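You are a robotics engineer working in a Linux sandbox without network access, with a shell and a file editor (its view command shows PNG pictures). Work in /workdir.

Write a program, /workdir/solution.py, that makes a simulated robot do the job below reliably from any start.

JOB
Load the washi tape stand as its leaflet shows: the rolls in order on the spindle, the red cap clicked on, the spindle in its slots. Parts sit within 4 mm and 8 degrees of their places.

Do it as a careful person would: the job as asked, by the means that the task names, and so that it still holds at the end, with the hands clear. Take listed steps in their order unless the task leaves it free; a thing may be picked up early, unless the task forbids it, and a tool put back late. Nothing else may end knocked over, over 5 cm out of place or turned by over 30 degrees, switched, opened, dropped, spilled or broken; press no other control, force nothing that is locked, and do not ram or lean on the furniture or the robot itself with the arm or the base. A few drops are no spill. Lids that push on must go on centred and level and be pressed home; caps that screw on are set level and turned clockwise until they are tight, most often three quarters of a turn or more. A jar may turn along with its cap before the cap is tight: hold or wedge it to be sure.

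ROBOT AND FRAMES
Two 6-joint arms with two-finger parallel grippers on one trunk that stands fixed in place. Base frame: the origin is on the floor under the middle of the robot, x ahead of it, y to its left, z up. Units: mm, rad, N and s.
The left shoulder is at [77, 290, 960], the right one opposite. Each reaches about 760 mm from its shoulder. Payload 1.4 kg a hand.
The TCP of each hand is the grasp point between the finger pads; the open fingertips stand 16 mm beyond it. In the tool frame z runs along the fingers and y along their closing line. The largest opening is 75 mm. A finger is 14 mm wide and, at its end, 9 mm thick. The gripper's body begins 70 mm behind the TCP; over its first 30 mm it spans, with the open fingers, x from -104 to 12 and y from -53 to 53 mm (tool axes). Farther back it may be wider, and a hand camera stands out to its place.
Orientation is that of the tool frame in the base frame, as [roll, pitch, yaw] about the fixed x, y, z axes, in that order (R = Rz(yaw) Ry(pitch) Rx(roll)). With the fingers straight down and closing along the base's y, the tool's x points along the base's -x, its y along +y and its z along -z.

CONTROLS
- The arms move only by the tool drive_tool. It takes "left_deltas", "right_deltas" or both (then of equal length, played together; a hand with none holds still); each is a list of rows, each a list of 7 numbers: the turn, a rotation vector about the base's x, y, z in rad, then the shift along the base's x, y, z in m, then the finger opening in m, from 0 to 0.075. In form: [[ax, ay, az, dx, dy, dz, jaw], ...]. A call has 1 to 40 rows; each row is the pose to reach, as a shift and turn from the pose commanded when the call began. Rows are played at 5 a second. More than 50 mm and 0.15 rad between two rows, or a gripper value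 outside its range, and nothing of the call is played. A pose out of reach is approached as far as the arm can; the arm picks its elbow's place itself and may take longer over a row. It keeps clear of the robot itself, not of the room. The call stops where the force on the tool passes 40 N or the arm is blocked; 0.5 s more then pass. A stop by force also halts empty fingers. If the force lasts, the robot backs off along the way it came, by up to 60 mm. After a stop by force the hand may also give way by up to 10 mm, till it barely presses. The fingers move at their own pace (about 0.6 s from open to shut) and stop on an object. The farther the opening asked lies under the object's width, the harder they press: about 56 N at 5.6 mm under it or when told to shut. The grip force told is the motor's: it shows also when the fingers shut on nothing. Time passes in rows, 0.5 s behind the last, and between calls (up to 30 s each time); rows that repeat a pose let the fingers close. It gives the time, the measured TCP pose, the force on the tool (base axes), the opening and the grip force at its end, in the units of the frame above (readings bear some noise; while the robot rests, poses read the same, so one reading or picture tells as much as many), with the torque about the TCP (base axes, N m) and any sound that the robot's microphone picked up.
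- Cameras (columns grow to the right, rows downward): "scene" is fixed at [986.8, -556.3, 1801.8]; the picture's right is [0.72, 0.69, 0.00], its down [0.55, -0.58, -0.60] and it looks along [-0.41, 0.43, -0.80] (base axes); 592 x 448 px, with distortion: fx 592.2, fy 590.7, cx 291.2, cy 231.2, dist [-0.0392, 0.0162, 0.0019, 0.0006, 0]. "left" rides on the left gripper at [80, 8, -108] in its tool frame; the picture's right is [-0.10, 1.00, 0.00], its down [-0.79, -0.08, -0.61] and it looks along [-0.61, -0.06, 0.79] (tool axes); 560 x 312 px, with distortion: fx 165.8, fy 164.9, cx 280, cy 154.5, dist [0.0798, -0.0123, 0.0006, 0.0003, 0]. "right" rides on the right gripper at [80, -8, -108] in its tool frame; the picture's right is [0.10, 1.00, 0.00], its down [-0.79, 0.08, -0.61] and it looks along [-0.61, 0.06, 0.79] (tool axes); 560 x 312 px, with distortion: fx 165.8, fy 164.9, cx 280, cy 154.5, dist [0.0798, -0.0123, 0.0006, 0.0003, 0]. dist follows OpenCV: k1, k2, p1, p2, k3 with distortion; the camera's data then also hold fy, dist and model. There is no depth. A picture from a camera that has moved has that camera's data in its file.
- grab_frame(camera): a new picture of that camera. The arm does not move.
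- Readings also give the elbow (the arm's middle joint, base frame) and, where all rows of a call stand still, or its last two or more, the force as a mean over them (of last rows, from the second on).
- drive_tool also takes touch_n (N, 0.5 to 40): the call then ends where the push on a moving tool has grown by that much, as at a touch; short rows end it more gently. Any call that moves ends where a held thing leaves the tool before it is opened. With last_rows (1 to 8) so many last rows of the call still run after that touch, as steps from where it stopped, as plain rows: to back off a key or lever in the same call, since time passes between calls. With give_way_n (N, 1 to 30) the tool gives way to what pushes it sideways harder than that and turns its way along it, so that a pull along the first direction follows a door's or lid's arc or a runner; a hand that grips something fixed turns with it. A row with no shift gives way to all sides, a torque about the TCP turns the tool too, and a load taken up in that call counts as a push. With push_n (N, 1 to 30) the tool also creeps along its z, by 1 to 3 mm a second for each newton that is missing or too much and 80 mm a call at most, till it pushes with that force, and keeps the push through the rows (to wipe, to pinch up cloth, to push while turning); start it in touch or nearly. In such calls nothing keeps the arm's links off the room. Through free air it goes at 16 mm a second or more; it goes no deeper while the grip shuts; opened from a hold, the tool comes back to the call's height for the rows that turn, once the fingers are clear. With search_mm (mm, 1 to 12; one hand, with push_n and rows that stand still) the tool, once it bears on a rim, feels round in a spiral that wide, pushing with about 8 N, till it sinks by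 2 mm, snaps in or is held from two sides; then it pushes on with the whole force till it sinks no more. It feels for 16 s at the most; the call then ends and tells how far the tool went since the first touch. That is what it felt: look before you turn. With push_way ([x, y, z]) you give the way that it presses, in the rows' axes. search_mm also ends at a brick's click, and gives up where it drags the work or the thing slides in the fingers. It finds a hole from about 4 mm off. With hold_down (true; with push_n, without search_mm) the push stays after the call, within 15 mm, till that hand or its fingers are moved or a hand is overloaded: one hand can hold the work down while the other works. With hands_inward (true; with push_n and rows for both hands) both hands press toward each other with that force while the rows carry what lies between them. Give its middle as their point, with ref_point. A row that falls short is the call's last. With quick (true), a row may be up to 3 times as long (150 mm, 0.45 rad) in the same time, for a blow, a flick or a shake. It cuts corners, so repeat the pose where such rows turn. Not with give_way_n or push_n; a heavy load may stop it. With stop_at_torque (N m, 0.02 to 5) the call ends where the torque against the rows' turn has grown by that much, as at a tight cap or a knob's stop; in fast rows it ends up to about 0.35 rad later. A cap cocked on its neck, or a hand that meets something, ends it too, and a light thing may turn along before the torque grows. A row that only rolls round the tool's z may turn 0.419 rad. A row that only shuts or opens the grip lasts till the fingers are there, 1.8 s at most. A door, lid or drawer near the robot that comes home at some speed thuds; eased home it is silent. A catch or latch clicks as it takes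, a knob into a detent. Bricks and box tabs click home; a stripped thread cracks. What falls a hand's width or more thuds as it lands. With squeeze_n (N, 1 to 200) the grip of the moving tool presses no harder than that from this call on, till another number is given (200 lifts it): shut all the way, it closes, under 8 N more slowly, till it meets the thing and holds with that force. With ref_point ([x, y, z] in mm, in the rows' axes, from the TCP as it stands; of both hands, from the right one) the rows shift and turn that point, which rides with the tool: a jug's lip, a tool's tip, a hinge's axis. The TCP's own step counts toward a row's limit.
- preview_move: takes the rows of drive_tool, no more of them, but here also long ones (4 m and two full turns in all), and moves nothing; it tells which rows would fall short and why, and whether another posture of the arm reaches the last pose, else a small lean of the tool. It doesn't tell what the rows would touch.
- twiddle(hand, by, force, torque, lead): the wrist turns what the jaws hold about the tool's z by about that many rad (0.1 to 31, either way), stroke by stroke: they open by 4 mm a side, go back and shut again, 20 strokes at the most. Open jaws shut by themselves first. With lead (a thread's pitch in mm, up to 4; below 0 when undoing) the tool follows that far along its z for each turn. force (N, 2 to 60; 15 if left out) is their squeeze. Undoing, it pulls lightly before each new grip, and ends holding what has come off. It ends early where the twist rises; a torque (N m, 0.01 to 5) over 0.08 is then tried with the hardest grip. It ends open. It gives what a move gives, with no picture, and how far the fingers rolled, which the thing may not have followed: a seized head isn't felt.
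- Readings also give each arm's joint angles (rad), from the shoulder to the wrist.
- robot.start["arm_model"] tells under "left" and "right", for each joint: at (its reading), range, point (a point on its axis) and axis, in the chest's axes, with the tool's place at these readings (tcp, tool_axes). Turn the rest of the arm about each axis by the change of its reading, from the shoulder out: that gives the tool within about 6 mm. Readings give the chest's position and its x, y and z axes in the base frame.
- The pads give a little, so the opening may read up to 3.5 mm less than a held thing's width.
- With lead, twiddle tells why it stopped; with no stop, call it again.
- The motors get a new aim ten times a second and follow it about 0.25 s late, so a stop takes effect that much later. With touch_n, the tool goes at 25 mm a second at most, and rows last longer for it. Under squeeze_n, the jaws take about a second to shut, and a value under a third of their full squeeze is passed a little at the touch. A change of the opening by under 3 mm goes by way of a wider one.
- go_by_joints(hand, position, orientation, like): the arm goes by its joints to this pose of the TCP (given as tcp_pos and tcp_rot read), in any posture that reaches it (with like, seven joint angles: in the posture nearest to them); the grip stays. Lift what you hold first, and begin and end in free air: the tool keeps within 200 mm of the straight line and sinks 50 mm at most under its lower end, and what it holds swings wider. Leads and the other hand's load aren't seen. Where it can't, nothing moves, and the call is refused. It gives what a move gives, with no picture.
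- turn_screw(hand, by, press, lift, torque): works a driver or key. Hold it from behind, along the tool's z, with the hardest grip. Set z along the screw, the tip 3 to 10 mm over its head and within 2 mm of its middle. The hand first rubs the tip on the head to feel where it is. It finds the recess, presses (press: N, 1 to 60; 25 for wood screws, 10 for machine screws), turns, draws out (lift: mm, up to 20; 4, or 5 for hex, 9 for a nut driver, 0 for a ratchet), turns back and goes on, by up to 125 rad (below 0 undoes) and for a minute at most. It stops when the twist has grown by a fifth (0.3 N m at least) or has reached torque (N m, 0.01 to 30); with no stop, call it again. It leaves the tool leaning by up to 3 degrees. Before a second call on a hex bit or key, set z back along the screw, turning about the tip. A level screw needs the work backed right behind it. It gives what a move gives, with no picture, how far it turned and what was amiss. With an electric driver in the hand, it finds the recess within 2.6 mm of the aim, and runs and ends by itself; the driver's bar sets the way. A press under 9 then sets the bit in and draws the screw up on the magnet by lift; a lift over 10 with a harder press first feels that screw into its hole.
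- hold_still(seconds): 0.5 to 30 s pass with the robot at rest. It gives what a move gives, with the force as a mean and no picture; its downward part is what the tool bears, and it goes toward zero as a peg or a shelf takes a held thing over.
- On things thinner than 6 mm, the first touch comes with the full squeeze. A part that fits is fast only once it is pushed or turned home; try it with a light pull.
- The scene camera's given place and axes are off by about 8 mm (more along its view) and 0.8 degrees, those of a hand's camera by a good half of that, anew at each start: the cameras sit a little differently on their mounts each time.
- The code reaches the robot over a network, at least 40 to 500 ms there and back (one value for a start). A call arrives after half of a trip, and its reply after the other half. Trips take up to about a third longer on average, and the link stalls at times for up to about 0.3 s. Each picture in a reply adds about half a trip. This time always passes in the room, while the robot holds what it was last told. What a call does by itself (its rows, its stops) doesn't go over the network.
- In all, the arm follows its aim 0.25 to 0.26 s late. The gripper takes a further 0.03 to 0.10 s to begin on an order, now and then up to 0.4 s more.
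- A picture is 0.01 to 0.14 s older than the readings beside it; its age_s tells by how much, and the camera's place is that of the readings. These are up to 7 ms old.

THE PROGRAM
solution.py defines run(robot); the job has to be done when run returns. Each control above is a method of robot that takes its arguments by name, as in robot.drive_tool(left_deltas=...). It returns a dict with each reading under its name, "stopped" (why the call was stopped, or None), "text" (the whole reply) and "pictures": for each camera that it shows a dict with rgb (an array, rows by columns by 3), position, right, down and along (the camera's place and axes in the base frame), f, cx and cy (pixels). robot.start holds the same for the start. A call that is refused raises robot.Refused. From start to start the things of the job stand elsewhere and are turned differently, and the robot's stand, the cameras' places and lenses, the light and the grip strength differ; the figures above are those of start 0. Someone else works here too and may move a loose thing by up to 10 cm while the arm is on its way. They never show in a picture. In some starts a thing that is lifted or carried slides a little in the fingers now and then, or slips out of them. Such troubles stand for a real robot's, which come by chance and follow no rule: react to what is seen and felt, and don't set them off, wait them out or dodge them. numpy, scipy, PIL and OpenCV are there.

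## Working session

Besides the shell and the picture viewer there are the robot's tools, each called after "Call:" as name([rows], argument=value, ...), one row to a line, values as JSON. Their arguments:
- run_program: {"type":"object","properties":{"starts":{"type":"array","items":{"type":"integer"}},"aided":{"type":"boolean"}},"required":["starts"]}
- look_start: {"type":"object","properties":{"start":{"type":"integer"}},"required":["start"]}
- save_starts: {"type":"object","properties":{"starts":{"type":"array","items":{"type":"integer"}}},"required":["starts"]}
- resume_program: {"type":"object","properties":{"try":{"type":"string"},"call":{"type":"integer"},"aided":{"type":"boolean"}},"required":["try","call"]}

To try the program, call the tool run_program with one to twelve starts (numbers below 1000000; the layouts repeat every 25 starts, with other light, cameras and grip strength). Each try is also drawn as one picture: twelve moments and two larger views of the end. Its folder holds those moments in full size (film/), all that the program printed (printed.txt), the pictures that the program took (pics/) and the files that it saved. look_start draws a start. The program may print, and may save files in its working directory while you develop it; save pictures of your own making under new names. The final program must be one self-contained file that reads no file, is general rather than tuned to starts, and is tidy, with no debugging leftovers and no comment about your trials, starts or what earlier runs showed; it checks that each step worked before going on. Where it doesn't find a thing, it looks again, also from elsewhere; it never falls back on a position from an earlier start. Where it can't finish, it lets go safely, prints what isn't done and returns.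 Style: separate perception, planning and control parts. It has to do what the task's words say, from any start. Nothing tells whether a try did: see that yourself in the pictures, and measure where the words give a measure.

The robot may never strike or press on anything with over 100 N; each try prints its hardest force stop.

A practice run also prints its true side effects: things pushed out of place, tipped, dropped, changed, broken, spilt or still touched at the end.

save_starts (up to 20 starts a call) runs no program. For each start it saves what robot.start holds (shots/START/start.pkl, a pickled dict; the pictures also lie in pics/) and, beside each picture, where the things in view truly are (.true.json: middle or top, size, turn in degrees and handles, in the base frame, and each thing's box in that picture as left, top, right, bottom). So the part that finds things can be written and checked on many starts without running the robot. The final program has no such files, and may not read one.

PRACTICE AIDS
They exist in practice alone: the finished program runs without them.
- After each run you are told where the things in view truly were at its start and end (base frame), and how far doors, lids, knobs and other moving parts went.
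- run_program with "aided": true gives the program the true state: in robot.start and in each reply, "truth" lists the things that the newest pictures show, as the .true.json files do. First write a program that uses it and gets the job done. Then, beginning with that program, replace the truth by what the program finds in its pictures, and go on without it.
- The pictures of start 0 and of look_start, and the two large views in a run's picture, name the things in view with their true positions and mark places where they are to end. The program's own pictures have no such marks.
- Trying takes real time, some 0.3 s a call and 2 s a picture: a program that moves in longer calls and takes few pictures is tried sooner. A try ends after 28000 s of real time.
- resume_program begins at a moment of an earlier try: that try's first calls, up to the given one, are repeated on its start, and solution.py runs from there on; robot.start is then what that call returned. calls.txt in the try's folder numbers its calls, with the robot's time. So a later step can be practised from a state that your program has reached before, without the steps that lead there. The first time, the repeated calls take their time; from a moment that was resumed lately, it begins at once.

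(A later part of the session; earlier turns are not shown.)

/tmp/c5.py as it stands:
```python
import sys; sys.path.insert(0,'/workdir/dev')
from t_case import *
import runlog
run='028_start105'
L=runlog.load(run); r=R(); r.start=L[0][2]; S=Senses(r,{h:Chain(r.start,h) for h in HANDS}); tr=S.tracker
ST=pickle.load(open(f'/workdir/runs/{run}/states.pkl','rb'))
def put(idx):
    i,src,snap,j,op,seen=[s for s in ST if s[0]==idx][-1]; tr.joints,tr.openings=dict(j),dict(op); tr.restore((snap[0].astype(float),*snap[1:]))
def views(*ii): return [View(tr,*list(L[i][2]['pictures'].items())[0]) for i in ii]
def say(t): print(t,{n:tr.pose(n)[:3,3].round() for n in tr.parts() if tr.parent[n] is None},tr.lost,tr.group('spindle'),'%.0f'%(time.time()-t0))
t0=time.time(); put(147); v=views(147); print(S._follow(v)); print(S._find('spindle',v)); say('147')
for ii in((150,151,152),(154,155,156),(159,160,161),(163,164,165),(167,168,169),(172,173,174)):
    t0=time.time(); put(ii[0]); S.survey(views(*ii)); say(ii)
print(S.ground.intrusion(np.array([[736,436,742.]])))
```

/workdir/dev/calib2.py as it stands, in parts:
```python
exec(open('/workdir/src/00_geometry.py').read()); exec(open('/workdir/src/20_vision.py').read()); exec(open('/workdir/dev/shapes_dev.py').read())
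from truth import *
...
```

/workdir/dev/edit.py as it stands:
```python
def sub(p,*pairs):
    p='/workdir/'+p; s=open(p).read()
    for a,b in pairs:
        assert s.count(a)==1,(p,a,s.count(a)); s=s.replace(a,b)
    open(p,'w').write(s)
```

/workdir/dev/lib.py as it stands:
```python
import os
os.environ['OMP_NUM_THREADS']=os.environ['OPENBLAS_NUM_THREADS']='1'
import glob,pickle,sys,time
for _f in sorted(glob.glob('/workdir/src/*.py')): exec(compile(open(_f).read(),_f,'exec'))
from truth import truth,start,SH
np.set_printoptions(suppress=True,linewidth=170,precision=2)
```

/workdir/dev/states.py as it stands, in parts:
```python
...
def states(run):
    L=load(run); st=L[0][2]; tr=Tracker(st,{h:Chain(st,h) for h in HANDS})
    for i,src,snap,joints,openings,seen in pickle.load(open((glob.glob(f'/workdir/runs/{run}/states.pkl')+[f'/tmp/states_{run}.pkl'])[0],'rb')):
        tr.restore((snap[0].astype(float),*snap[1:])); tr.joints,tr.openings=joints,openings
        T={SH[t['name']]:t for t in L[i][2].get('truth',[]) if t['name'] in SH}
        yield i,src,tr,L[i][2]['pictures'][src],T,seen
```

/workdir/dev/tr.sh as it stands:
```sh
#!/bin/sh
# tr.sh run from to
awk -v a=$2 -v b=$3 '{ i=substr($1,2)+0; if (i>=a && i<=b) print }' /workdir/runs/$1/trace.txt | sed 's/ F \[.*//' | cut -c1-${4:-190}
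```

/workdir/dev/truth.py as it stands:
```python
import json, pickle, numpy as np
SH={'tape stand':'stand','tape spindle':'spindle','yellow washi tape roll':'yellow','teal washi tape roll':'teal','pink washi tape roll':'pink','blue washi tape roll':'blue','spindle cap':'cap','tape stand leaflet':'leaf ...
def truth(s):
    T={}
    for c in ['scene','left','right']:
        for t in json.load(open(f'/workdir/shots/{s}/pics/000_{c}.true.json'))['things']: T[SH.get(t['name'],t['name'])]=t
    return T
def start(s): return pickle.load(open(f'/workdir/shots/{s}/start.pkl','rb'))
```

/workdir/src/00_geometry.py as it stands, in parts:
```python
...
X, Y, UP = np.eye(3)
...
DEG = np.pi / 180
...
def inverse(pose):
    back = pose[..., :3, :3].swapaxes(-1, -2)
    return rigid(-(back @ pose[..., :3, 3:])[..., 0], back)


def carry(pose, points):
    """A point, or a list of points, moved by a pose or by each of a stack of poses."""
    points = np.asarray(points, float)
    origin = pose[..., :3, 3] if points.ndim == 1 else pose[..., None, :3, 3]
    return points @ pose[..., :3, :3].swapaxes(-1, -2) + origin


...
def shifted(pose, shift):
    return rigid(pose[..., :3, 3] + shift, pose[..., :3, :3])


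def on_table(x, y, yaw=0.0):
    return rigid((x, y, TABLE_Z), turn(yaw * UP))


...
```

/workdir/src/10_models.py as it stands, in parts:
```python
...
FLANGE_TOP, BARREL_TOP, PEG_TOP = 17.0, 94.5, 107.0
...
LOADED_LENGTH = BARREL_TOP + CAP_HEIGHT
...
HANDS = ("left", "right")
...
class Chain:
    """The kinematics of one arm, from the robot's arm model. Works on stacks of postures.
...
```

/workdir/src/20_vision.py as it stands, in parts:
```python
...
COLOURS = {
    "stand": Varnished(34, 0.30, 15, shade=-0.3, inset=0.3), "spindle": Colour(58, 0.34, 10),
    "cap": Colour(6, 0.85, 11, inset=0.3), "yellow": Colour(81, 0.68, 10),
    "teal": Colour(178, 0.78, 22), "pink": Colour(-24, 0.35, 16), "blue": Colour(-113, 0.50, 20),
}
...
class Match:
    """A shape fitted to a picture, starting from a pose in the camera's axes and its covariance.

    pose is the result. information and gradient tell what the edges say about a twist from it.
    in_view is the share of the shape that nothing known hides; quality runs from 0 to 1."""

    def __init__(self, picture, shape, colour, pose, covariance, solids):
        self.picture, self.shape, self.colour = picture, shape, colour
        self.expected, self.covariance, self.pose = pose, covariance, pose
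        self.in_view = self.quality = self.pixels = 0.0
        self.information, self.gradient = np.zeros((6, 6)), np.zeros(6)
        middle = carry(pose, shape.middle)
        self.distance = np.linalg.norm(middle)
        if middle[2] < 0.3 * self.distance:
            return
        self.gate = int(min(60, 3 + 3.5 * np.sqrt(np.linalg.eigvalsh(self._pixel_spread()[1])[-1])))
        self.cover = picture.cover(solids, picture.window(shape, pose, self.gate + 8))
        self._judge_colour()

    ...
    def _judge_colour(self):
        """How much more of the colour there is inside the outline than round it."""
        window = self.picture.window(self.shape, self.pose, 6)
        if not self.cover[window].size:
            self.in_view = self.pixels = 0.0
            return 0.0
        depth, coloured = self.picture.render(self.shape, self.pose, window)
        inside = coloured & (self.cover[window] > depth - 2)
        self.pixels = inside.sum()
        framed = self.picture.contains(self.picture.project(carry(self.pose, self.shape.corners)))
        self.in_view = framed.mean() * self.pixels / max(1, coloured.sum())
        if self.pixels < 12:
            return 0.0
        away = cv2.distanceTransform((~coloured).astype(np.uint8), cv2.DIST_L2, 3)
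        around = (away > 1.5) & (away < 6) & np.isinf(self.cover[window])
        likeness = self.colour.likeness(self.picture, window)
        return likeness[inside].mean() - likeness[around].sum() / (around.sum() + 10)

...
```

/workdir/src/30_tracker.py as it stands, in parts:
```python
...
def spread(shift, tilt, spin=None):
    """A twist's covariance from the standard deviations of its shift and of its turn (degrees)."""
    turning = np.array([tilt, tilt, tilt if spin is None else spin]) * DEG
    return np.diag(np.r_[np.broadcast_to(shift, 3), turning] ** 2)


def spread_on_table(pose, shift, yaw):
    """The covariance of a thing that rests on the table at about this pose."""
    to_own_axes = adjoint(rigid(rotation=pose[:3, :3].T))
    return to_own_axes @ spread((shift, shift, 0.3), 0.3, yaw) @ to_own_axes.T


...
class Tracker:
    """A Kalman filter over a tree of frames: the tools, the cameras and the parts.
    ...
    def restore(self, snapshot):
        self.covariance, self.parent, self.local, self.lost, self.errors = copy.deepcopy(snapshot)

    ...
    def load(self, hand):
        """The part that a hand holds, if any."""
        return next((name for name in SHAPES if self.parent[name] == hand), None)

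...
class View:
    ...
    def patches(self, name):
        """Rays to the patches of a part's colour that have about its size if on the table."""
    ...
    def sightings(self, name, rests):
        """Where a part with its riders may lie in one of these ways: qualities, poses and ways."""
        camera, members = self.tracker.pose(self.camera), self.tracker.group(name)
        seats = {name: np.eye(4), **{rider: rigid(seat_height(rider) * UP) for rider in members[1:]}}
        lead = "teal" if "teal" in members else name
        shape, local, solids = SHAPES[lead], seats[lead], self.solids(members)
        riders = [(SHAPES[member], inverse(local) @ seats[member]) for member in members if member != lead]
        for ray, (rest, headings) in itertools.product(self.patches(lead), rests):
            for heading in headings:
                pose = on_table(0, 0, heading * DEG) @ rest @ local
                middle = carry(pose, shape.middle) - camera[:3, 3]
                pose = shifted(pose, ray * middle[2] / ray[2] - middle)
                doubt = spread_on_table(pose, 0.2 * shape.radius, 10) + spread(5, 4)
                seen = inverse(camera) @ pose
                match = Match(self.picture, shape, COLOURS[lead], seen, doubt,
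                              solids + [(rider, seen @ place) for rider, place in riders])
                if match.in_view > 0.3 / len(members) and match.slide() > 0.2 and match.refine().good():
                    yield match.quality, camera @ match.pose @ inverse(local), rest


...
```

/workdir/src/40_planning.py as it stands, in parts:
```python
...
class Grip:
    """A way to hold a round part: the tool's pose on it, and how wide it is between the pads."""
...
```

View /tmp/o.png

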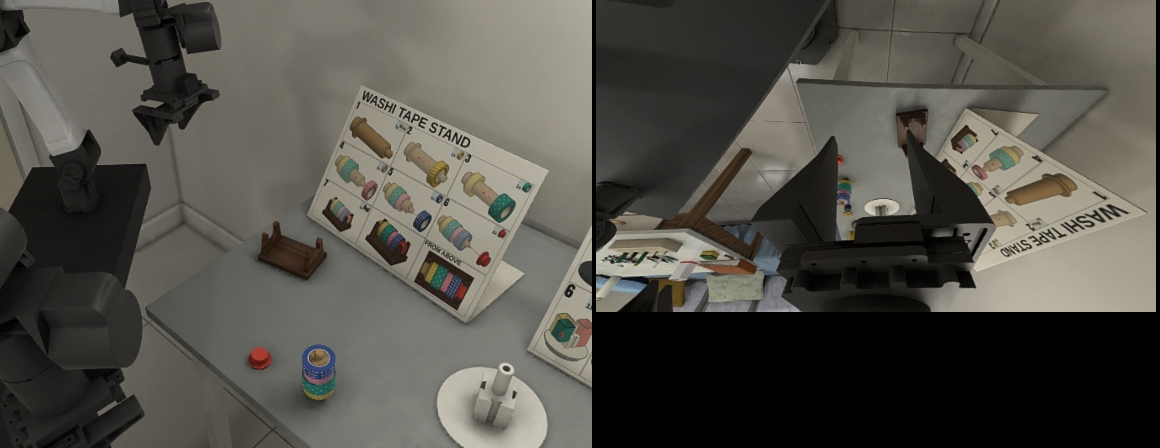

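```bash
cd /workdir && cat > /tmp/e7.py <<'EOF'
import sys; sys.path.insert(0,'/workdir/dev')
from edit import sub
sub('src/30_tracker.py',
('''        for ray, (rest, headings) in itertools.product(self.patches(lead), rests):
            for heading in headings:
                pose = on_table(0, 0, heading * DEG) @ rest @ local
                middle = carry(pose, shape.middle) - camera[:3, 3]
                pose = shifted(pose, ray * middle[2] / ray[2] - middle)
                doubt = spread_on_table(pose, 0.2 * shape.radius, 10) + spread(5, 4)
                seen = inverse(camera) @ pose
                match = Match(self.picture, shape, COLOURS[lead], seen, doubt,
                              solids + [(rider, seen @ place) for rider, place in riders])
''','''
        def match_at(pose):
            seen = inverse(camera) @ pose
            doubt = spread_on_table(pose, 0.2 * shape.radius, 10) + spread(5, 4)
            return Match(self.picture, shape, COLOURS[lead], seen, doubt,
                         solids + [(rider, seen @ place) for rider, place in riders])

        for ray, (rest, headings) in itertools.product(self.patches(lead), rests):
            for heading in headings:
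                pose = on_table(0, 0, heading * DEG) @ rest @ local
                middle = carry(pose, shape.middle) - camera[:3, 3]
                pose = shifted(pose, ray * middle[2] / ray[2] - middle)
                match = match_at(pose)
                if riders and match.pixels >= 12:
                    sight = camera[:3, :3] @ match.sight
                    match = match_at(shifted(pose, (ray / ray[2] - sight / sight[2]) * middle[2]))
'''))
sub('src/20_vision.py',
('''    in_view is the share of the shape that nothing known hides; quality runs from 0 to 1."""
''','''    in_view is the share of the shape that nothing known hides, and sight points at the middle
    of that share. quality runs from 0 to 1."""
'''),
('''        self.information, self.gradient = np.zeros((6, 6)), np.zeros(6)
        middle = carry(pose, shape.middle)
''','''        self.information, self.gradient = np.zeros((6, 6)), np.zeros(6)
        self.sight = middle = carry(pose, shape.middle)
'''),
('''        away = cv2.distanceTransform((~coloured)''','''        self.sight = self.picture.rays[window][inside].mean(axis=0)
        away = cv2.distanceTransform((~coloured)'''))
EOF
python3 /tmp/e7.py; python3 /tmp/c5.py
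```

```text
({'cap'}, ['stand', 'spindle'])
False
147 {'stand': array([460., 272., 730.]), 'spindle': array([501., -49., 730.]), 'cap': array([412.,  23., 730.])} set() ['spindle', 'yellow', 'teal', 'pink', 'blue'] 9
(150, 151, 152) {'stand': array([460., 273., 730.]), 'spindle': array([503., -47., 730.]), 'cap': array([406.,  21., 730.])} set() ['spindle', 'yellow', 'teal', 'pink', 'blue'] 6
(154, 155, 156) {'stand': array([460., 273., 730.]), 'spindle': array([502., -46., 730.]), 'cap': array([405.,  21., 730.])} set() ['spindle', 'yellow', 'teal', 'pink', 'blue'] 5
(159, 160, 161) {'stand': array([460., 273., 730.]), 'spindle': array([503., -46., 730.]), 'cap': array([405.,  21., 730.])} set() ['spindle', 'yellow', 'teal', 'pink', 'blue'] 4
(163, 164, 165) {'stand': array([460., 273., 730.]), 'spindle': array([503., -46., 730.]), 'cap': array([405.,  21., 730.])} set() ['spindle', 'yellow', 'teal', 'pink', 'blue'] 3
(167, 168, 169) {'stand': array([460., 273., 730.]), 'spindle': array([502., -46., 730.]), 'cap': array([405.,  21., 730.])} set() ['spindle', 'yellow', 'teal', 'pink', 'blue'] 3
(172, 173, 174) {'stand': array([460., 274., 730.]), 'spindle': array([503., -46., 730.]), 'cap': array([405.,  21., 730.])} set() ['spindle', 'yellow', 'teal', 'pink', 'blue'] 3
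[268.]
```

```bash
cd /workdir && for r in 028_start98 028_start109; do echo == $r; i=$(grep "PLAN spindle" runs/$r/trace.txt | tail -n 20 | awk '/deliver/{print substr($1,2)+0; exit}'); grep "PLAN spindle" runs/$r/trace.txt | cut -c1-150;  dev/tr.sh $r $i 999 200 | sed 's/look \(left \|right\|scene\) .*| spindle-stand/look \1/' ; done
```

```text
== 028_start98
[0] PLAN spindle pick 0.0 right 50 [585. -14. 730.] [585. -14. 730.] 
[15] PLAN spindle deliver 0.0 right 49 [584. -15. 758.] [448.  47. 730.] 
[150] PLAN spindle pick 0.5 left -40 [447.  48. 729.] [447.  48. 729.] 
[160] PLAN spindle deliver 0.0 left -41 [447.  49. 752.] [443. -68. 775.] 
[179] PLAN spindle deliver 1.5 left -41 [445. -70. 837.] [444. -68. 775.] 
[197] PLAN spindle deliver 1.7 left -41 [447. -71. 836.] [444. -68. 775.] 
[15]   look right [176.4  11.5  50.7] tilt 0 grip 49 [65.  1. 65.] TRUE [176.  10.  51.] tilt 1/0
[15] PLAN spindle deliver 0.0 right 49 [584. -15. 758.] [448.  47. 730.] 
[16]   travel right 4 [441.  41. 854.] miss [-2.2 -1.8 -2.8] [-0.3  0.7 -0.3]
[17]   look right [38.7 71.1 54.2] tilt 1 grip 49 [65.  1. 65.] TRUE [38. 71. 55.] tilt 2/0
[18]   glide miss [ 0.5 -1.1  0.3] [-0.3  0.2 -0.2]
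[19]   jaw 40 39.6
[20]   glide miss [2.8 1.3 0. ] [ 0.2 -0.3 -0.1]
[21]   look right sp85 ye73 pi80
[21] PLAN yellow pick 2.7 right 50 [598. 113. 730.] [598. 113. 730.] 
[22]   travel right 3 [591. 107. 786.] miss [-1.8 -2.1 -2.5] [-0.5  0.5  0.2]
[23]   look right ye89 pi99
[26]   settle miss [ 0.1  0.2 -0.9] [0.1 0.1 0.1]
[27]   look right ye86 pi93
[28]   glide miss [ 1.  -0.4  1. ] [-0.1 -0.3 -0.1]
[29]   look right ye65 pi84
[30]   jaw 0 46.6
[31]   glide miss [ 0.6  0.5 -0. ] [ 0.1 -0.1  0.1]
[32]   look right ye66 pi97 | yellow-spindle [150.   67.2 -21.6] tilt 2 grip 49 [11. -0. 17.] TRUE [152.  66. -21.] tilt 0/0
[32] PLAN yellow deliver 0.0 right 49 [599. 113. 755.] [448.  46. 765.] 
[33]   travel right 3 [445.  42. 896.] miss [ 1.4 -0.5 -1. ] [ 0.2 -0.  -0.5]
[35]   look right sp96 ye67 pi97 | yellow-spindle [  1.1  -1.  100.6] tilt 1 grip 50 [12. -0. 17.] TRUE [  2.   0. 101.] tilt 1/0
[35]   look scene st94 sp97 ca81 ye0!0.1 te95 pi99 bl94 | yellow-spindle [  1.2  -1.1 100.5] tilt 1 grip 50 [12. -0. 17.] TRUE [  2.   0. 101.] tilt 1/0
[36]   settle miss [-0.   0.7 -0.2] [ 0.2 -0.1  0. ]
[37]   look right sp92 ye66 pi97 | yellow-spindle [ 0.6  0.5 64.7] tilt 1 grip 50 [12. -0. 17.] TRUE [ 1.  1. 65.] tilt 0/0
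[38]   glide miss [1.5 0.4 3.6] [ 0.4 -0.3 -0.1]
[39]   glide miss [1.6 0.2 3.1] [ 0.4 -0.5 -0.1]
[40]   look right st91!0.1 sp92 ye69 pi94 | yellow-spindle [ 0.9 -0.2 42.8] tilt 1 grip 50 [12. -0. 17.] TRUE [ 1.  1. 42.] tilt 0/1
[41]   glide miss [-1.  -0.6  0. ] [ 0.1 -0.1 -0.3]
[42]   jaw 60 59.9
[43]   glide miss [1.6 0.6 0.9] [ 0.4 -0.5  0. ]
[44]   look right sp95 pi94
[45]   look scene st91 sp66 ca70 ye97 te97 pi97 bl94
[45] PLAN teal pick 0.2 right 28 [ 503. -220.  730.] [ 503. -220.  730.] 
[46]   travel right 2 [ 498. -220.  796.] miss [-1.4  0.2 -1.7] [-0.3  0.4  0.1]
[47]   look right st94 ye95 te98 pi89 bl95
[49]   settle miss [-0.4 -0.3  1.2] [0.1 0.1 0. ]
[50]   look right st64 te97 pi80 bl93
[51]   glide miss [0.7 0.3 1.3] [ 0.2 -0.1 -0.1]
[52]   look right st84!0.1 te96 pi76 bl89
[53]   jaw 0 50.4
[54]   glide miss [ 0.  -0.3 -1.6] [-0.   0.3 -0. ]
[55]   look right st86 te95 pi83 bl94 | teal-spindle [  53.  -266.5  -18. ] tilt 0 grip 28 [10. -0. 25.] TRUE [  51. -265.  -18.] tilt 0/0
[55] PLAN teal deliver 0.0 right 28 [ 501. -221.  753.] [448.  46. 764.] 
[56]   travel right 3 [446.  43. 886.] miss [-0.3 -1.3 -2.3] [-0.4  0.1 -0.1]
[58]   look right sp68 ye98 te94 pi95 | teal-spindle [ 0.1 -2.2 85.2] tilt 0 grip 28 [10. -0. 25.] TRUE [ 0. -1. 86.] tilt 1/0
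[58]   look scene st92 sp55 ca95 ye97 te96 pi97 bl94 | teal-spindle [ 0.1 -2.2 85.4] tilt 1 grip 28 [10. -0. 25.] TRUE [ 0. -1. 86.] tilt 1/0
[61]   settle miss [ 0.2 -0.5  0.3] [-0.2  0.   0. ]
[62]   look right sp61 ye98 te94 pi95 | teal-spindle [ 0.2 -1.1 70. ] tilt 0 grip 28 [10. -0. 25.] TRUE [ 1.  0. 71.] tilt 0/0
[63]   glide miss [ 0.5 -0.7  0.8] [-0.   0.1 -0.1]
[64]   glide miss [0.7 0.4 1. ] [-0.  -0.1  0. ]
[65]   look right st78!0.1 sp58 ca98 ye97 te96 pi94 bl0!0.1 | teal-spindle [ 0.9 -0.1 45.6] tilt 0 grip 28 [10. -0. 25.] TRUE [ 1.  0. 46.] tilt 0/1
[66]   glide miss [ 0.1 -0.2  0.4] [-0.2  0.  -0. ]
[67]   jaw 63 63.5
[68]   glide miss [ 1.2 -0.4 -0.2] [ 0.2 -0.2  0. ]
[69]   look right sp76 ye79 te97 pi81
[69] PLAN pink pick 1.0 left 12 [519.  72. 730.] [519.  72. 730.] 
[70]   travel right 2 [ 237. -315. 1018.] miss [-2.8  0.1  2.6] [-0.1 -0.3  0.1]
[71]   travel left 2 [520.  71. 788.] miss [ 2.2 -1.1 -1.7] [-0.1 -0.1 -0.1]
[72]   look left  st93 sp75 ye0!0.1 te87 pi94 bl88
[75]   settle miss [-0.3 -0.2  1.5] [-0.2 -0.2  0.1]
[76]   look left  st79 sp57 ye0!0.1 te91 pi93 bl78
[77]   glide miss [0.3 1.2 0.4] [-0.1 -0.  -0. ]
[78]   look left  st0!0.1 sp61 ye50 te91 pi95
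[79]   jaw 0 44.1
[80]   glide miss [-0.4  0.4  0.8] [-0.  -0.1 -0. ]
[81]   look left  st87 sp71 ye43!0.1 te95 pi91 bl74 | pink-spindle [ 70.1  26.6 -19.8] tilt 1 grip 13 [ 4. -0. 19.] TRUE [ 70.  27. -20.] tilt 0/0
[81] PLAN pink deliver 1.4 left 13 [518.  74. 756.] [448.  47. 789.] 
[82]   travel left 3 [448.  48. 882.] miss [0.9 0.1 1.1] [ 0.1 -0.1  0.3]
[84]   look left  st84 sp70 ye20!0.1 te93 pi94 bl85 | pink-spindle [ 1.8  1.3 85.7] tilt 1 grip 13 [ 3. -0. 19.] TRUE [ 2.  1. 86.] tilt 0/0
[84]   look scene st91 sp72 ca98 ye47 te91 pi52 bl95 | pink-spindle [ 2.   1.  85.3] tilt 1 grip 12 [ 3. -0. 19.] TRUE [ 2.  1. 86.] tilt 0/0
[87]   settle miss [-0.4 -0.2 -0.3] [0.  0.1 0.2]
[88]   look left  st82 sp50 ye36 te93 pi94 bl74 | pink-spindle [-0.1 -0.4 65.3] tilt 1 grip 13 [ 3. -0. 19.] TRUE [ 0.  0. 65.] tilt 1/0
[89]   glide miss [ 0.2 -0.3  1.3] [ 0.1 -0.   0. ]
[90]   glide miss [-0.4 -0.   0.1] [ 0.1 -0.  -0. ]
[91]   look left  st81 sp38 ye49 te91 pi94 bl85 | pink-spindle [-0.7  0.1 39.7] tilt 0 grip 12 [ 4. -0. 19.] TRUE [-1.  0. 39.] tilt 1/0
[92]   glide miss [0.2 0.1 1.4] [0.1 0.2 0. ]
[93]   jaw 57 57.0
[94]   glide miss [ 0.7  0.  -0.1] [-0.   0.1 -0. ]
[95]   look left  st90 sp69 ye15!0.1 te71 pi92 bl80
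[95] PLAN blue pick 0.8 right 28 [ 538. -132.  730.] [ 538. -132.  730.] 
[96]   travel left 2 [ 239.  315. 1018.] miss [-0.9  0.3  3.4] [ 0.1 -0.7 -0.1]
[97]   travel right 2 [ 534. -134.  794.] miss [ 0.  -0.5  0.9] [ 0.  -0.2  0.2]
[98]   look right st60 sp85!0.1 ye81 te84 pi94 bl94
[101]   settle miss [ 1.3 -0.4  0.8] [-0.1 -0.1 -0. ]
[102]   look right st70 sp89!0.1 ye0!0.2 te93 pi95 bl92
[103]   glide miss [0.7 0.2 1.6] [-0.2 -0.1  0. ]
[104]   look right st64 bl89
[105]   jaw 0 48.8
[106]   glide miss [-1.5 -0.5 -2.6] [-0.1  0.3  0.1]
[107]   look right st78 sp89!0.1 ye0!0.2 te87 pi95 bl88 | blue-spindle [  87.3 -179.7  -20.4] tilt 0 grip 28 [ 8. -0. 20.] TRUE [  86. -179.  -21.] tilt 0/0
[107] PLAN blue deliver 0.6 right 28 [ 536. -133.  753.] [449.  46. 804.] 
[108]   travel right 3 [445.  44. 881.] miss [-2.1 -0.7 -1. ] [-0.4  0.1 -0.2]
[110]   look right sp70 ye91 te88 pi96 bl90 | blue-spindle [-1.8 -1.5 84.2] tilt 0 grip 28 [ 8. -0. 20.] TRUE [-2.  0. 85.] tilt 1/0
[110]   look scene st91 sp61 ca90 ye58 te68 pi91 bl92 | blue-spindle [-1.8 -1.4 84.2] tilt 0 grip 28 [ 8. -0. 20.] TRUE [-2.  0. 85.] tilt 1/0
[112]   settle miss [-0.1  0.2 -0.6] [-0.  -0.1 -0.2]
[113]   look right st79!0.1 sp69 ye74 te80 pi97 bl90 | blue-spindle [-0.2 -0.  66.8] tilt 0 grip 28 [ 8. -0. 20.] TRUE [-1.  1. 67.] tilt 0/0
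[114]   glide miss [0.6 1.1 4. ] [ 0.1 -0.4  0.1]
[115]   glide miss [-0.7  0.9  0.9] [ 0.  -0.2  0.1]
[116]   look right st87 sp29!0.1 ca98 ye71 te84 pi94 bl92 | blue-spindle [-0.6  0.4 43.5] tilt 0 grip 28 [ 8. -0. 20.] TRUE [ 0.  1. 42.] tilt 0/0
[117]   glide miss [-0.4 -0.5  1.5] [-0.  -0.2 -0.1]
[118]   jaw 62 61.4
[119]   glide miss [-0.1  0.8 -0.5] [0.  0.  0.1]
[120]   look right sp53 ye62 te79 pi89 bl88
[120] PLAN cap pick 0.0 left 12 [313. 110. 730.] [313. 110. 730.] 
[121]   travel right 2 [ 237. -315. 1016.] miss [-2.8  0.3  1. ] [-0.1 -0.4 -0. ]
[122]   travel left 2 [312. 111. 797.] miss [-0.4  0.4  1.9] [ 0.3  0.  -0. ]
[123]   look left  st90 ca97 ye88 te87 pi0!0.1
[124]   settle miss [ 0.9 -1.1  0.4] [ 0.1  0.  -0.1]
[125]   look left  st90 ca96 ye77 te92
[126]   glide miss [ 0.  -0.9  0.5] [ 0.2  0.  -0.2]
[127]   look left  st88 ca92 ye0!0.1
[128]   jaw 0 27.3
[129]   glide miss [ 1.  -0.9 -0.5] [ 0. -0. -0.]
[130]   look left  st88 ca94 | cap-spindle [-134.9   61.8  -20. ] tilt 2 grip 14 [ 5. -0. 25.] TRUE [-135.   63.  -20.] tilt 0/0
[130] PLAN cap deliver 0.1 left 14 [313. 110. 754.] [448.  47. 824.] 
[131]   travel left 3 [444.  48. 884.] miss [-3.2 -0.6 -0.9] [ 0.   0.3 -0.2]
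[133]   look left  st91 sp30!0.3 ca92 ye31!0.1 te69 pi43 bl84 | cap-spindle [-2.8 -2.3 83.7] tilt 1 grip 15 [ 6. -0. 25.] TRUE [-4. -3. 84.] tilt 2/0
[133]   look scene st91 sp13!0.2 ca77 ye52 te65 pi62 bl88 | cap-spindle [-3.  -2.4 83.7] tilt 1 grip 15 [ 6. -0. 25.] TRUE [-4. -3. 84.] tilt 2/0
[136]   settle miss [-0.5  1.1 -0.1] [-0.1 -0.2  0. ]
[137]   look left  st86 sp0!0.1 ca92 ye40 te72 pi52 bl83 | cap-spindle [ 0.4  2.3 66.7] tilt 0 grip 15 [ 6. -0. 25.] TRUE [ 0.  2. 67.] tilt 3/0
[140]   settle miss [-0.1  0.1  0.3] [-0.  -0.1 -0.1]
[141]   look left  st89 sp0!0.2 ca92 ye49 te76 pi62 bl82 | cap-spindle [-0.   0.3 66.8] tilt 1 grip 15 [ 6. -0. 25.] TRUE [-1.  0. 67.] tilt 3/0
[142]   glide miss [ 0.7  0.3 -0.7] [ 0.   0.1 -0. ]
[143]   look left  st88 ca92 ye48 te74 pi70 bl71 | cap-spindle [ 0.4  0.3 55.9] tilt 0 grip 15 [ 6. -0. 25.] TRUE [ 0.  1. 56.] tilt 3/0
[144]   press 8 miss [-1.9  1.3 -0.6] [ 0.6  0.5 -0. ]
[145]   press 12 miss [-1.8  1.3 -1.7] [ 0.7  0.6 -0. ]
[146]    ODD drive_tool None {'heard': 'snap'}
[146]   press 16 miss [-1.9  4.2 -3.3] [1.2 0.6 0.2]
[147]   press 0 miss [-1.6  2.7  1.3] [1.  0.3 0.1]
[148]   jaw 40 40.2
[149]   glide miss [0.7 0.5 0.1] [-0.1 -0.4  0.1]
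[150]   look left  st91 ca91 ye37!0.1 te76 pi37 bl61
[150] PLAN spindle pick 0.5 left -40 [447.  48. 729.] [447.  48. 729.] 
[151]   travel left 4 [451.  56. 880.] miss [-0.5  2.6 -5. ] [ 0.8 -0.6 -0.8]
[152]   look left  st88 ca90 bl31!0.6
[154]   settle miss [ 0.6  0.7 -1. ] [-0.2  0.1  0. ]
[155]   look left  st87 ca88 bl28!0.6
[156]   glide miss [-1.5  0.4 -1.2] [ 0.1  0.3 -0.1]
[157]   look left  st92 ca95 bl61
[158]   jaw 0 50.8
[159]   glide miss [ 0.9 -0.2 -0.5] [ 0.1  0.3 -0.1]
[160]   look left  [40.5 73.9 44.9] tilt 1 grip -41 [-33.   1.  48.] TRUE [41. 72. 44.] tilt 0/0
[160] PLAN spindle deliver 0.0 left -41 [447.  49. 752.] [443. -68. 775.] 
[162]   travel left 4 [407. -24. 844.] miss [1.9 0.  2.4] [ 0.2 -0.2 -0.1]
[164]   look left  [ 4.4  2.  72.8] tilt 89 grip -40 [-31.   0.  49.] TRUE [ 3.  3. 70.] tilt 88/0
[164]   look scene [ 3.5  1.6 72.7] tilt 89 grip -40 [-31.  -1.  49.] TRUE [ 3.  3. 70.] tilt 88/0
[167]   settle miss [ 0.8 -0.   1.5] [-0.1  0.2 -0.1]
[168]   look left  [ 1.9 -0.4 55.2] tilt 90 grip -40 [-31.  -1.  49.] TRUE [ 2. -1. 55.] tilt 90/0
[171]   settle miss [ 0.1 -0.1 -0.3] [ 0.1  0.1 -0. ]
[172]   look left  [ 1.7 -1.6 55.3] tilt 90 grip -40 [-31.  -1.  49.] TRUE [ 2. -3. 56.] tilt 90/0
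[173]   glide miss [ 2.1 -1.5  7.2] [-0.6 -0.6 -0. ]
[174]   look left  [ 2.8 -3.2 36.5] tilt 91 grip -40 [-32.  -2.  47.] TRUE [ 3. -3. 37.] tilt 91/1
[174] SETBACK the spindle did not go into the slots
[176]   glide miss [ 1.9 -0.9 -0.9] [-0.2 -0.3 -0. ]
[179]   look scene [ 4.8 -4.7 75.6] tilt 91 grip -40 [-32.  -2.  48.] TRUE [ 4. -5. 74.] tilt 92/0
[179]   look left  [ 4.  -4.2 73.6] tilt 92 grip -41 [-32.  -2.  48.] TRUE [ 4. -5. 74.] tilt 92/0
[179]   look right [ 4.  -4.2 73.7] tilt 92 grip -41 [-32.  -2.  48.] TRUE [ 4. -5. 74.] tilt 92/0
[179] SURVEY st(406, -25, 761) lost 
[179] PLAN spindle deliver 1.5 left -41 [445. -70. 837.] [444. -68. 775.] 
[180]   travel left 4 [403. -27. 842.] miss [-0.8 -0.1  0. ] [-0.2  0.2  0.2]
[182]   look left  [ 0.5 -2.8 74.3] tilt 90 grip -41 [-32.  -3.  48.] TRUE [ 2. -4. 75.] tilt 91/0
[182]   look scene [ 1.4 -2.9 74.1] tilt 90 grip -41 [-32.  -2.  48.] TRUE [ 2. -4. 75.] tilt 91/0
[185]   settle miss [ 0.1  0.3 -0.2] [-0.2  0.1 -0.2]
[186]   look left  [ 2.7 -1.1 55.9] tilt 90 grip -41 [-31.  -2.  48.] TRUE [ 3. -3. 56.] tilt 91/0
[189]   settle miss [-0.1 -0.   0.7] [-0.   0.  -0.2]
[190]   look left  [ 1.7 -2.3 57. ] tilt 90 grip -41 [-31.  -2.  48.] TRUE [ 2. -4. 58.] tilt 91/0
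[191]   glide miss [ 3.  -2.2  8. ] [-0.9 -0.9  0.3]
[192]   look left  [ 3.9 -3.6 36.8] tilt 90 grip -40 [-32.  -1.  47.] TRUE [ 3. -4. 37.] tilt 91/2
[192] SETBACK the spindle did not go into the slots
[194]   glide miss [ 0.1 -0.9 -1.9] [ 0.  -0.1 -0.1]
[197]   look scene [ 4.1 -4.3 74.7] tilt 90 grip -40 [-32.  -1.  47.] TRUE [ 5. -6. 74.] tilt 92/0
[197]   look left  [ 4.5 -4.5 73.5] tilt 91 grip -41 [-32.  -1.  48.] TRUE [ 5. -6. 74.] tilt 92/0
[197]   look right [ 4.5 -4.4 73.6] tilt 91 grip -41 [-32.  -1.  48.] TRUE [ 5. -6. 74.] tilt 92/0
[197] SURVEY st(407, -25, 761) lost 
[197] PLAN spindle deliver 1.7 left -41 [447. -71. 836.] [444. -68. 775.] 
[198]   travel left 4 [409. -24. 843.] miss [ 0.4 -0.1  0.7] [ 0.5 -0.3 -0. ]
[200]   look left  [ 1.8 -2.  75.2] tilt 90 grip -41 [-32.  -1.  48.] TRUE [ 3. -3. 76.] tilt 90/0
[200]   look scene [ 2.2 -2.1 75.2] tilt 90 grip -41 [-32.  -1.  48.] TRUE [ 3. -3. 76.] tilt 90/0
[203]   settle miss [ 0.1 -1.5 -0.1] [ 0.1 -0.1  0.2]
[204]   look left  [ 2.3 -3.2 56.2] tilt 90 grip -42 [-32.  -2.  48.] TRUE [ 3. -4. 56.] tilt 91/0
[205]   glide miss [1.3 0.5 3.8] [-0.3 -0.3 -0. ]
[206]   look left  [ 3.2 -2.3 34.1] tilt 91 grip -41 [-33.  -4.  47.] TRUE [ 5. -2. 34.] tilt 90/0
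[207]   glide miss [-0.1 -2.4  1.9] [-0.7 -0.  -0.3]
[208]   retry left ['blue', 'cap']
[208]   look left  [ 1.5 -5.6 14.9] tilt 91 grip -42 [-33.  -4.  47.] TRUE [ 2. -2. 15.] tilt 90/0
[208]   find stand False [407. -26. 730.] tilt 0
[209]   look scene [ 1.9 -5.6 14.9] tilt 90 grip -42 [-33.  -3.  48.] TRUE [ 2. -2. 15.] tilt 90/0
[210]   jaw 64 64.6
[211]   glide miss [ 0.7 -0.2 -0.6] [-0.1 -0.1  0. ]
[212]   look left  st80 ca87 ye0!0.1 te57 pi38 bl62
[214]   look left  st84 ca94 ye0!0.1 te70 pi71 bl67
[214]   look scene st42 sp67 ca0!0.1 ye85 te78 pi48 bl40
[215]   travel left 2 [ 239.  316. 1016.] miss [-1.   0.6  0.7] [ 0.1 -0.5 -0. ]
[216]   look scene st41 sp65 ca49 ye84 te86 pi64 bl61
== 028_start109
[150] PLAN spindle pick 0.6 right -40 [411.  -9. 730.] [411.  -9. 730.] 
[161] PLAN spindle deliver 0.1 right -40 [411.  -9. 753.] [556. -25. 775.] 
[184] PLAN spindle deliver 1.1 right -41 [558. -23. 838.] [556. -24. 775.] 
[161]   look right [-115.9   64.4   45.8] tilt 1 grip -40 [-32.  -0.  49.] TRUE [-116.   62.   45.] tilt 1/0
[161] PLAN spindle deliver 0.1 right -40 [411.  -9. 753.] [556. -25. 775.] 
[163]   travel right 4 [524. -75. 841.] miss [-1.5 -0.1 -1.3] [-0.5 -0.1  0. ]
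[165]   look right [-4.9  4.2 72. ] tilt 89 grip -40 [-31.  -0.  51.] TRUE [-5.  5. 72.] tilt 90/0
[165]   look scene [-4.9  4.3 72. ] tilt 89 grip -40 [-31.  -0.  51.] TRUE [-5.  5. 72.] tilt 90/0
[168]   settle miss [-2.1  0.2  0.3] [-0.1  0.2 -0. ]
[169]   look right [-0.5  1.3 56.5] tilt 90 grip -40 [-31.  -0.  50.] TRUE [ 0.  1. 57.] tilt 91/0
[172]   settle miss [-0.1 -0.5  1. ] [-0.   0.1  0. ]
[173]   look right [ 1.3  1.  56.6] tilt 91 grip -41 [-31.  -0.  50.] TRUE [ 2.  1. 57.] tilt 92/0
[176]   settle miss [0.8 0.9 0.3] [-0.   0.   0.1]
[177]   look right [ 1.7  3.6 56.7] tilt 90 grip -41 [-31.  -0.  50.] TRUE [ 2.  5. 57.] tilt 92/0
[178]   glide miss [1.4 1.8 8.6] [ 0.3 -0.5  0. ]
[179]   look right [ 1.7  4.3 38.3] tilt 90 grip -41 [-32.  -0.  48.] TRUE [ 2.  5. 39.] tilt 91/0
[179] SETBACK the spindle did not go into the slots
[181]   glide miss [ 0.5 -0.5  0.1] [-0.  -0.1 -0. ]
[184]   look scene [ 2.9  3.9 78.1] tilt 91 grip -41 [-32.  -1.  48.] TRUE [ 4.  5. 76.] tilt 92/0
[184]   look left  [ 2.8  3.7 78.1] tilt 91 grip -41 [-32.  -1.  48.] TRUE [ 4.  5. 76.] tilt 92/0
[184]   look right [ 2.6  3.6 76.4] tilt 91 grip -41 [-32.  -1.  49.] TRUE [ 4.  5. 76.] tilt 92/0
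[184] SURVEY st(527, -72, 760) lost 
[184] PLAN spindle deliver 1.1 right -41 [558. -23. 838.] [556. -24. 775.] 
[185]   travel right 4 [532. -74. 843.] miss [1.3 1.8 0.9] [ 0.1 -0.6  0.3]
[187]   look right [ 3.8  4.4 74. ] tilt 91 grip -41 [-31.  -1.  49.] TRUE [ 5.  6. 74.] tilt 92/0
[187]   look scene [ 3.8  4.4 74. ] tilt 91 grip -41 [-31.  -1.  49.] TRUE [ 5.  6. 74.] tilt 92/0
[190]   settle miss [ 1.1 -0.6  1.3] [ 0.2  0.1 -0. ]
[191]   look right [ 2.8  0.8 57.4] tilt 91 grip -41 [-32.  -1.  49.] TRUE [ 3.  2. 58.] tilt 92/0
[194]   settle miss [0.3 0.3 0.3] [-0.1 -0.1  0.1]
[195]   look right [ 1.9  2.6 56.3] tilt 90 grip -41 [-32.  -1.  49.] TRUE [ 3.  4. 57.] tilt 91/0
[196]   glide miss [-0.2  0.3  1.6] [ 0.1 -0.3  0.1]
[197]   look right [ 1.3  2.7 29.9] tilt 91 grip -42 [-32.  -1.  49.] TRUE [ 2.  4. 30.] tilt 91/0
[198]   glide miss [ 1.2 -0.1  1.8] [ 0.1 -0.5  0. ]
[199]   look right [ 3.1  3.2 15.2] tilt 90 grip -42 [-33.  -1.  49.] TRUE [ 3.  4. 15.] tilt 90/0
[200]   jaw 64 63.4
[201]   glide miss [ 1.  -0.1  0.7] [ 0.1 -0.3  0. ]
[202]   look right st82 ca97 ye0!0.1 te67 pi51 bl75
[204]   look right st83 ca97 ye0!0.1 te70 pi61 bl76
[204]   look scene st89!0.1
[205]   travel right 2 [ 238. -314. 1018.] miss [-1.7  0.5  3.2] [-0.1 -0.5  0.2]
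[206]   look scene st83 sp83!0.1 ca70 ye53 te78 pi80 bl74
```

```bash
cd /workdir && cat dev/t_layin.py; grep -n "centre" dev/truth.py | head; python3 - <<'EOF'
import pickle
L=pickle.load(open('/workdir/runs/028_start109/log.pkl','rb'))
print([t for t in L[177][2]['truth'] if 'spindle' in t['name'] or t['name']=='tape stand'])
EOF
```

```text
import re,glob,numpy as np,pickle,sys
for d in sorted(glob.glob('runs/0[2-9]*_start*')):
    try: T=open(d+'/trace.txt').read().split('\n')
    except: continue
    yaw=None; out=[]; goal=None
    for i,l in enumerate(T):
        m=re.search(r'PLAN spindle deliver \S+ (\w+) (\S+) \[(.*?)\] \[(.*?)\]',l)
        if m: goal=np.array(m.group(4).split(),float); out.append(f'| {m.group(1)[0]}{m.group(2)}'); continue
        m=re.search(r'SURVEY st\((.*?)\)',l)
        if m: st=np.array(m.group(1).split(','),float)
        if 'PLAN' in l: goal=None
        if 'did not go into' in l: out.append('FAIL')
        m=re.search(r'spindle-stand \[(.*?)\] tilt (\d+).*TRUE \[(.*?)\] tilt (\d+)',l)
        if m and goal is not None and 'scene' not in l:
            e=np.array(m.group(1).split(),float); t=np.array(m.group(3).split(),float)
            if e[2]<62:
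                u=(st-goal)[:2]; u/=np.linalg.norm(u); v=np.array([-u[1],u[0]])
                out.append(f'[{t[2]-14.5:.0f}: {e[:2]@u+2.75:.1f}/{t[:2]@u+2.75:.1f} x{t[:2]@v:.0f}]')
    print(d[5:],' '.join(out))
[{'name': 'tape stand', 'centre': [517.0, -63.0, 761.0], 'size': [116.0, 80.0, 62.0], 'yaw': -119.0, 'tilt': 0, 'foot_top_z': [730.0, 792.0]}, {'name': 'tape spindle', 'centre': [519.0, -58.0, 818.0], 'size': [40.0, 40.0, 107.0], 'yaw': 149.0, 'tilt': 92, 'foot_top_z': [788.0, 848.0]}, {'name': 'spindle cap', 'centre': [494.0, -102.0, 816.0], 'size': [39.0, 39.0, 18.0], 'yaw': 153.0, 'tilt': 92, 'foot_top_z': [789.0, 843.0]}]
```

```bash
cd /workdir/dev && cat > t_layin2.py <<'EOF'
from lib import *
rows=[]
for d in sorted(glob.glob('/workdir/runs/02[1-9]_start*')+glob.glob('/workdir/runs/0[3-9]?_start*')):
    if not os.path.exists(d+'/states.pkl'): continue
    if len(sys.argv)>1 and d.split('/')[-1]<sys.argv[1]: continue
    L=pickle.load(open(d+'/log.pkl','rb')); st=L[0][2]
    for p in st['pictures'].values(): p['rgb']=cv2.imdecode(p['rgb'],1)
    tr=Tracker(st,{h:Chain(st,h) for h in HANDS}); seq=[]
    for i,src,snap,j,op,seen in pickle.load(open(d+'/states.pkl','rb')):
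        if snap[1]['spindle'] not in HANDS or snap[1]['cap']!='spindle' or src=='scene': continue
        tr.restore((snap[0].astype(float),*snap[1:])); tr.joints=j
        T={SH[t['name']]:t for t in L[i][2].get('truth',[]) if t['name'] in SH}
        if not {'stand','spindle'}<=set(T): continue
        rel=tr.pose('spindle','stand'); sg=np.sign(rel[0,2]); mid=carry(rel,LOADED_LENGTH/2*UP)
        if abs(rel[0,2])<.9 or mid[2]>45+50: continue
        yaw=T['stand']['yaw']*DEG; u=np.array([np.cos(yaw),np.sin(yaw),0]); u*=np.sign(u@tr.pose('spindle')[:3,2])
        t=[(np.array(T['spindle']['centre'])-T['stand']['centre'])@u+2.75]
        c=(np.array(T['cap']['centre'])-T['stand']['centre'])@u-47.25 if 'cap' in T else np.nan
        capz=tr.pose('cap','spindle')[2,3]-BARREL_TOP
        seq.append((d.split('/')[-1],i,src,Grip(tr.pose(src,'spindle'),0).tilt,mid[2]-45,mid[0]*sg,t[0],c,capz,np.sqrt(tr.doubt('spindle','stand')[2,2]),T['stand']['tilt']))
    rows+=seq
pickle.dump(rows,open('/tmp/layin.pkl','wb')); print(len(rows))
EOF
python3 t_layin2.py && cat > /tmp/c7.py <<'EOF'
import pickle,numpy as np,itertools
R=pickle.load(open('/tmp/layin.pkl','rb'))
A=np.array([r[3:] for r in R],float)
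for nm,m in (('tilt<0',A[:,0]<0),('tilt>0',A[:,0]>0)):
  for lo,hi in((35,50),(8,26),(-3,8)):
    k=m&(A[:,1]>lo)&(A[:,1]<hi); a=A[k]
    if len(a): print(nm,lo,hi,len(a),'est %.2f±%.2f'%(a[:,2].mean(),a[:,2].std()),'true-est sp %.2f±%.2f cap %.2f±%.2f'%((a[:,3]-a[:,2]).mean(),(a[:,3]-a[:,2]).std(),np.nanmean(a[:,4]-a[:,2]),np.nanstd(a[:,4]-a[:,2])),'capz %.2f±%.2f'%(a[:,5].mean(),a[:,5].std()),'sd %.2f'%a[:,6].mean())
D=[]
for a,b in zip(R,R[1:]):
    if a[0]==b[0] and a[4]>35 and 8<b[4]<28:
        D.append((a[3],a[5],np.nanmean(a[6:8]),b[4],b[5],np.nanmean(b[6:8]),a[8]))
        if b[4]>19.5: print(a[0],a[1],'tilt %.0f before est %.1f true %.1f/%.1f  after h %.0f est %.1f true %.1f/%.1f capz %.1f'%(a[3],a[5],a[6],a[7],b[4],b[5],b[6],b[7],a[8]))
D=np.array(D); ok=D[:,3]<19.5
print(len(D),ok.sum(),'drift true',(D[ok,5]-D[ok,2]).mean(),(D[ok,5]-D[ok,2]).std(),'est',(D[ok,4]-D[ok,1]).mean(),(D[ok,4]-D[ok,1]).std(),'ok range',np.sort(D[ok,5]).round(1), 'h',D[ok,3].mean(),D[ok,3].std())
EOF
python3 /tmp/c7.py
```

```text
Traceback (most recent call last):
  File "/workdir/dev/t_layin2.py", line 6, in <module>
    L=pickle.load(open(d+'/log.pkl','rb')); st=L[0][2]
                  ~~~~^^^^^^^^^^^^^^^^^^^
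FileNotFoundError: [Errno 2] No such file or directory: '/workdir/runs/021_start45/log.pkl'
python3.13: can't open file '/tmp/c7.py': [Errno 2] No such file or directory
```

```bash
cd /workdir/dev && ls -la /workdir/runs/*/log.pkl | awk '{print $5/1e6, $9}' | tail -50 | sed 's/.workdir.runs.//;s/.log.pkl//' | awk '{printf "%s:%.0f ",$2,$1}'; sed -i "s|if not os.path.exists(d+'/states.pkl'): continue|if not (os.path.exists(d+'/states.pkl') and os.path.exists(d+'/log.pkl')): continue|" t_layin2.py; python3 t_layin2.py; cat > /tmp/c7.py <<'EOF'
import pickle,numpy as np,itertools
R=pickle.load(open('/tmp/layin.pkl','rb'))
A=np.array([r[3:] for r in R],float)
for nm,m in (('tilt<0',A[:,0]<0),('tilt>0',A[:,0]>0)):
  for lo,hi in((35,50),(8,26),(-3,8)):
    k=m&(A[:,1]>lo)&(A[:,1]<hi); a=A[k]
    if len(a): print(nm,lo,hi,len(a),'est %.2f±%.2f'%(a[:,2].mean(),a[:,2].std()),'true-est sp %.2f±%.2f cap %.2f±%.2f'%((a[:,3]-a[:,2]).mean(),(a[:,3]-a[:,2]).std(),np.nanmean(a[:,4]-a[:,2]),np.nanstd(a[:,4]-a[:,2])),'capz %.2f±%.2f'%(a[:,5].mean(),a[:,5].std()),'sd %.2f'%a[:,6].mean())
D=[]
for a,b in zip(R,R[1:]):
    if a[0]==b[0] and a[4]>35 and 8<b[4]<28:
        D.append((a[3],a[5],np.nanmean(a[6:8]),b[4],b[5],np.nanmean(b[6:8]),a[8]))
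        if b[4]>19.5: print(a[0],a[1],'tilt %.0f before est %.1f true %.1f/%.1f  after h %.0f est %.1f true %.1f/%.1f capz %.1f'%(a[3],a[5],a[6],a[7],b[4],b[5],b[6],b[7],a[8]))
D=np.array(D); ok=D[:,3]<19.5
print(len(D),ok.sum(),'drift true',(D[ok,5]-D[ok,2]).mean(),(D[ok,5]-D[ok,2]).std(),'est',(D[ok,4]-D[ok,1]).mean(),(D[ok,4]-D[ok,1]).std(),'ok range',np.sort(D[ok,5]).round(1), 'h',D[ok,3].mean(),D[ok,3].std())
EOF
python3 /tmp/c7.py
```

```text
024_start13:19 024_start14:27 024_start2:26 024_start3:18 024_start5:18 024_start7:18 024_start8:17 025_start15:29 025_start17:17 025_start18:25 025_start19:19 025_start21:18 025_start22:9 025_start27:21 025_start29:16 026_start75:16 026_start76:16 026_start77:16 026_start78:18 026_start79:21 026_start80:10 026_start81:18 026_start82:16 026_start83:16 026_start84:18 026_start85:17 026_start86:18 027_start80:16 027_start87:16 027_start88:20 027_start89:21 027_start91:18 027_start92:15 027_start93:17 027_start94:18 027_start95:20 027_start96:17 027_start97:17 028_start102:16 028_start104:20 028_start105:29 028_start106:16 028_start109:20 028_start111:19 028_start113:15 028_start114:16 028_start120:25 028_start90:23 028_start97:16 028_start98:22 282
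tilt<0 35 50 135 est 0.42±1.14 true-est sp -0.34±0.73 cap 0.07±0.70 capz -0.08±0.24 sd 0.69
tilt<0 8 26 71 est 0.04±1.01 true-est sp -0.34±0.74 cap 0.21±0.69 capz -0.08±0.26 sd 0.75
tilt<0 -3 8 68 est 1.65±19.51 true-est sp 0.05±0.88 cap 0.38±1.00 capz -0.09±0.26 sd 0.91
tilt>0 35 50 3 est 0.80±0.98 true-est sp 0.66±0.24 cap 1.04±0.38 capz 0.57±0.05 sd 0.37
tilt>0 8 26 1 est -0.04±0.00 true-est sp 0.23±0.00 cap 0.80±0.00 capz 0.59±0.00 sd 0.26
tilt>0 -3 8 1 est -0.02±0.00 true-est sp 0.20±0.00 cap 1.12±0.00 capz 0.59±0.00 sd 0.24
025_start15 263 tilt -41 before est -1.8 true -1.0/-1.0  after h 23 est -4.4 true -3.9/-3.0 capz 0.6
028_start109 177 tilt -41 before est -1.3 true -2.6/-2.0  after h 24 est -1.9 true -2.6/-2.9 capz -0.4
028_start98 172 tilt -40 before est 0.4 true -0.8/0.3  after h 22 est -1.5 true -1.5/-0.4 capz 0.0
028_start98 190 tilt -41 before est -0.2 true -1.6/-0.5  after h 23 est -2.6 true -2.2/-1.9 capz 0.1
028_start98 204 tilt -42 before est -1.1 true -2.2/-1.9  after h 20 est -1.1 true -2.0/-1.7 capz 0.2
71 66 drift true 0.053721778230997934 0.7660599990105372 est -0.007519112286040836 0.868145477059362 ok range [-1.4 -1.4 -1.2 -1.  -1.  -1.  -0.9 -0.8 -0.8 -0.7 -0.7 -0.7 -0.6 -0.6
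 -0.4 -0.3 -0.3 -0.3 -0.3 -0.3 -0.3 -0.3 -0.3 -0.2 -0.2 -0.2 -0.2 -0.
  0.1  0.1  0.1  0.2  0.2  0.3  0.3  0.3  0.3  0.3  0.4  0.4  0.5  0.5
  0.5  0.5  0.6  0.6  0.6  0.6  0.7  0.7  0.7  0.8  0.8  0.8  0.8  1.1
  1.1  1.1  1.1  1.2  1.2  1.2  1.2  1.2  1.4  1.8] h 14.62537490503768 1.0921046087217288
```

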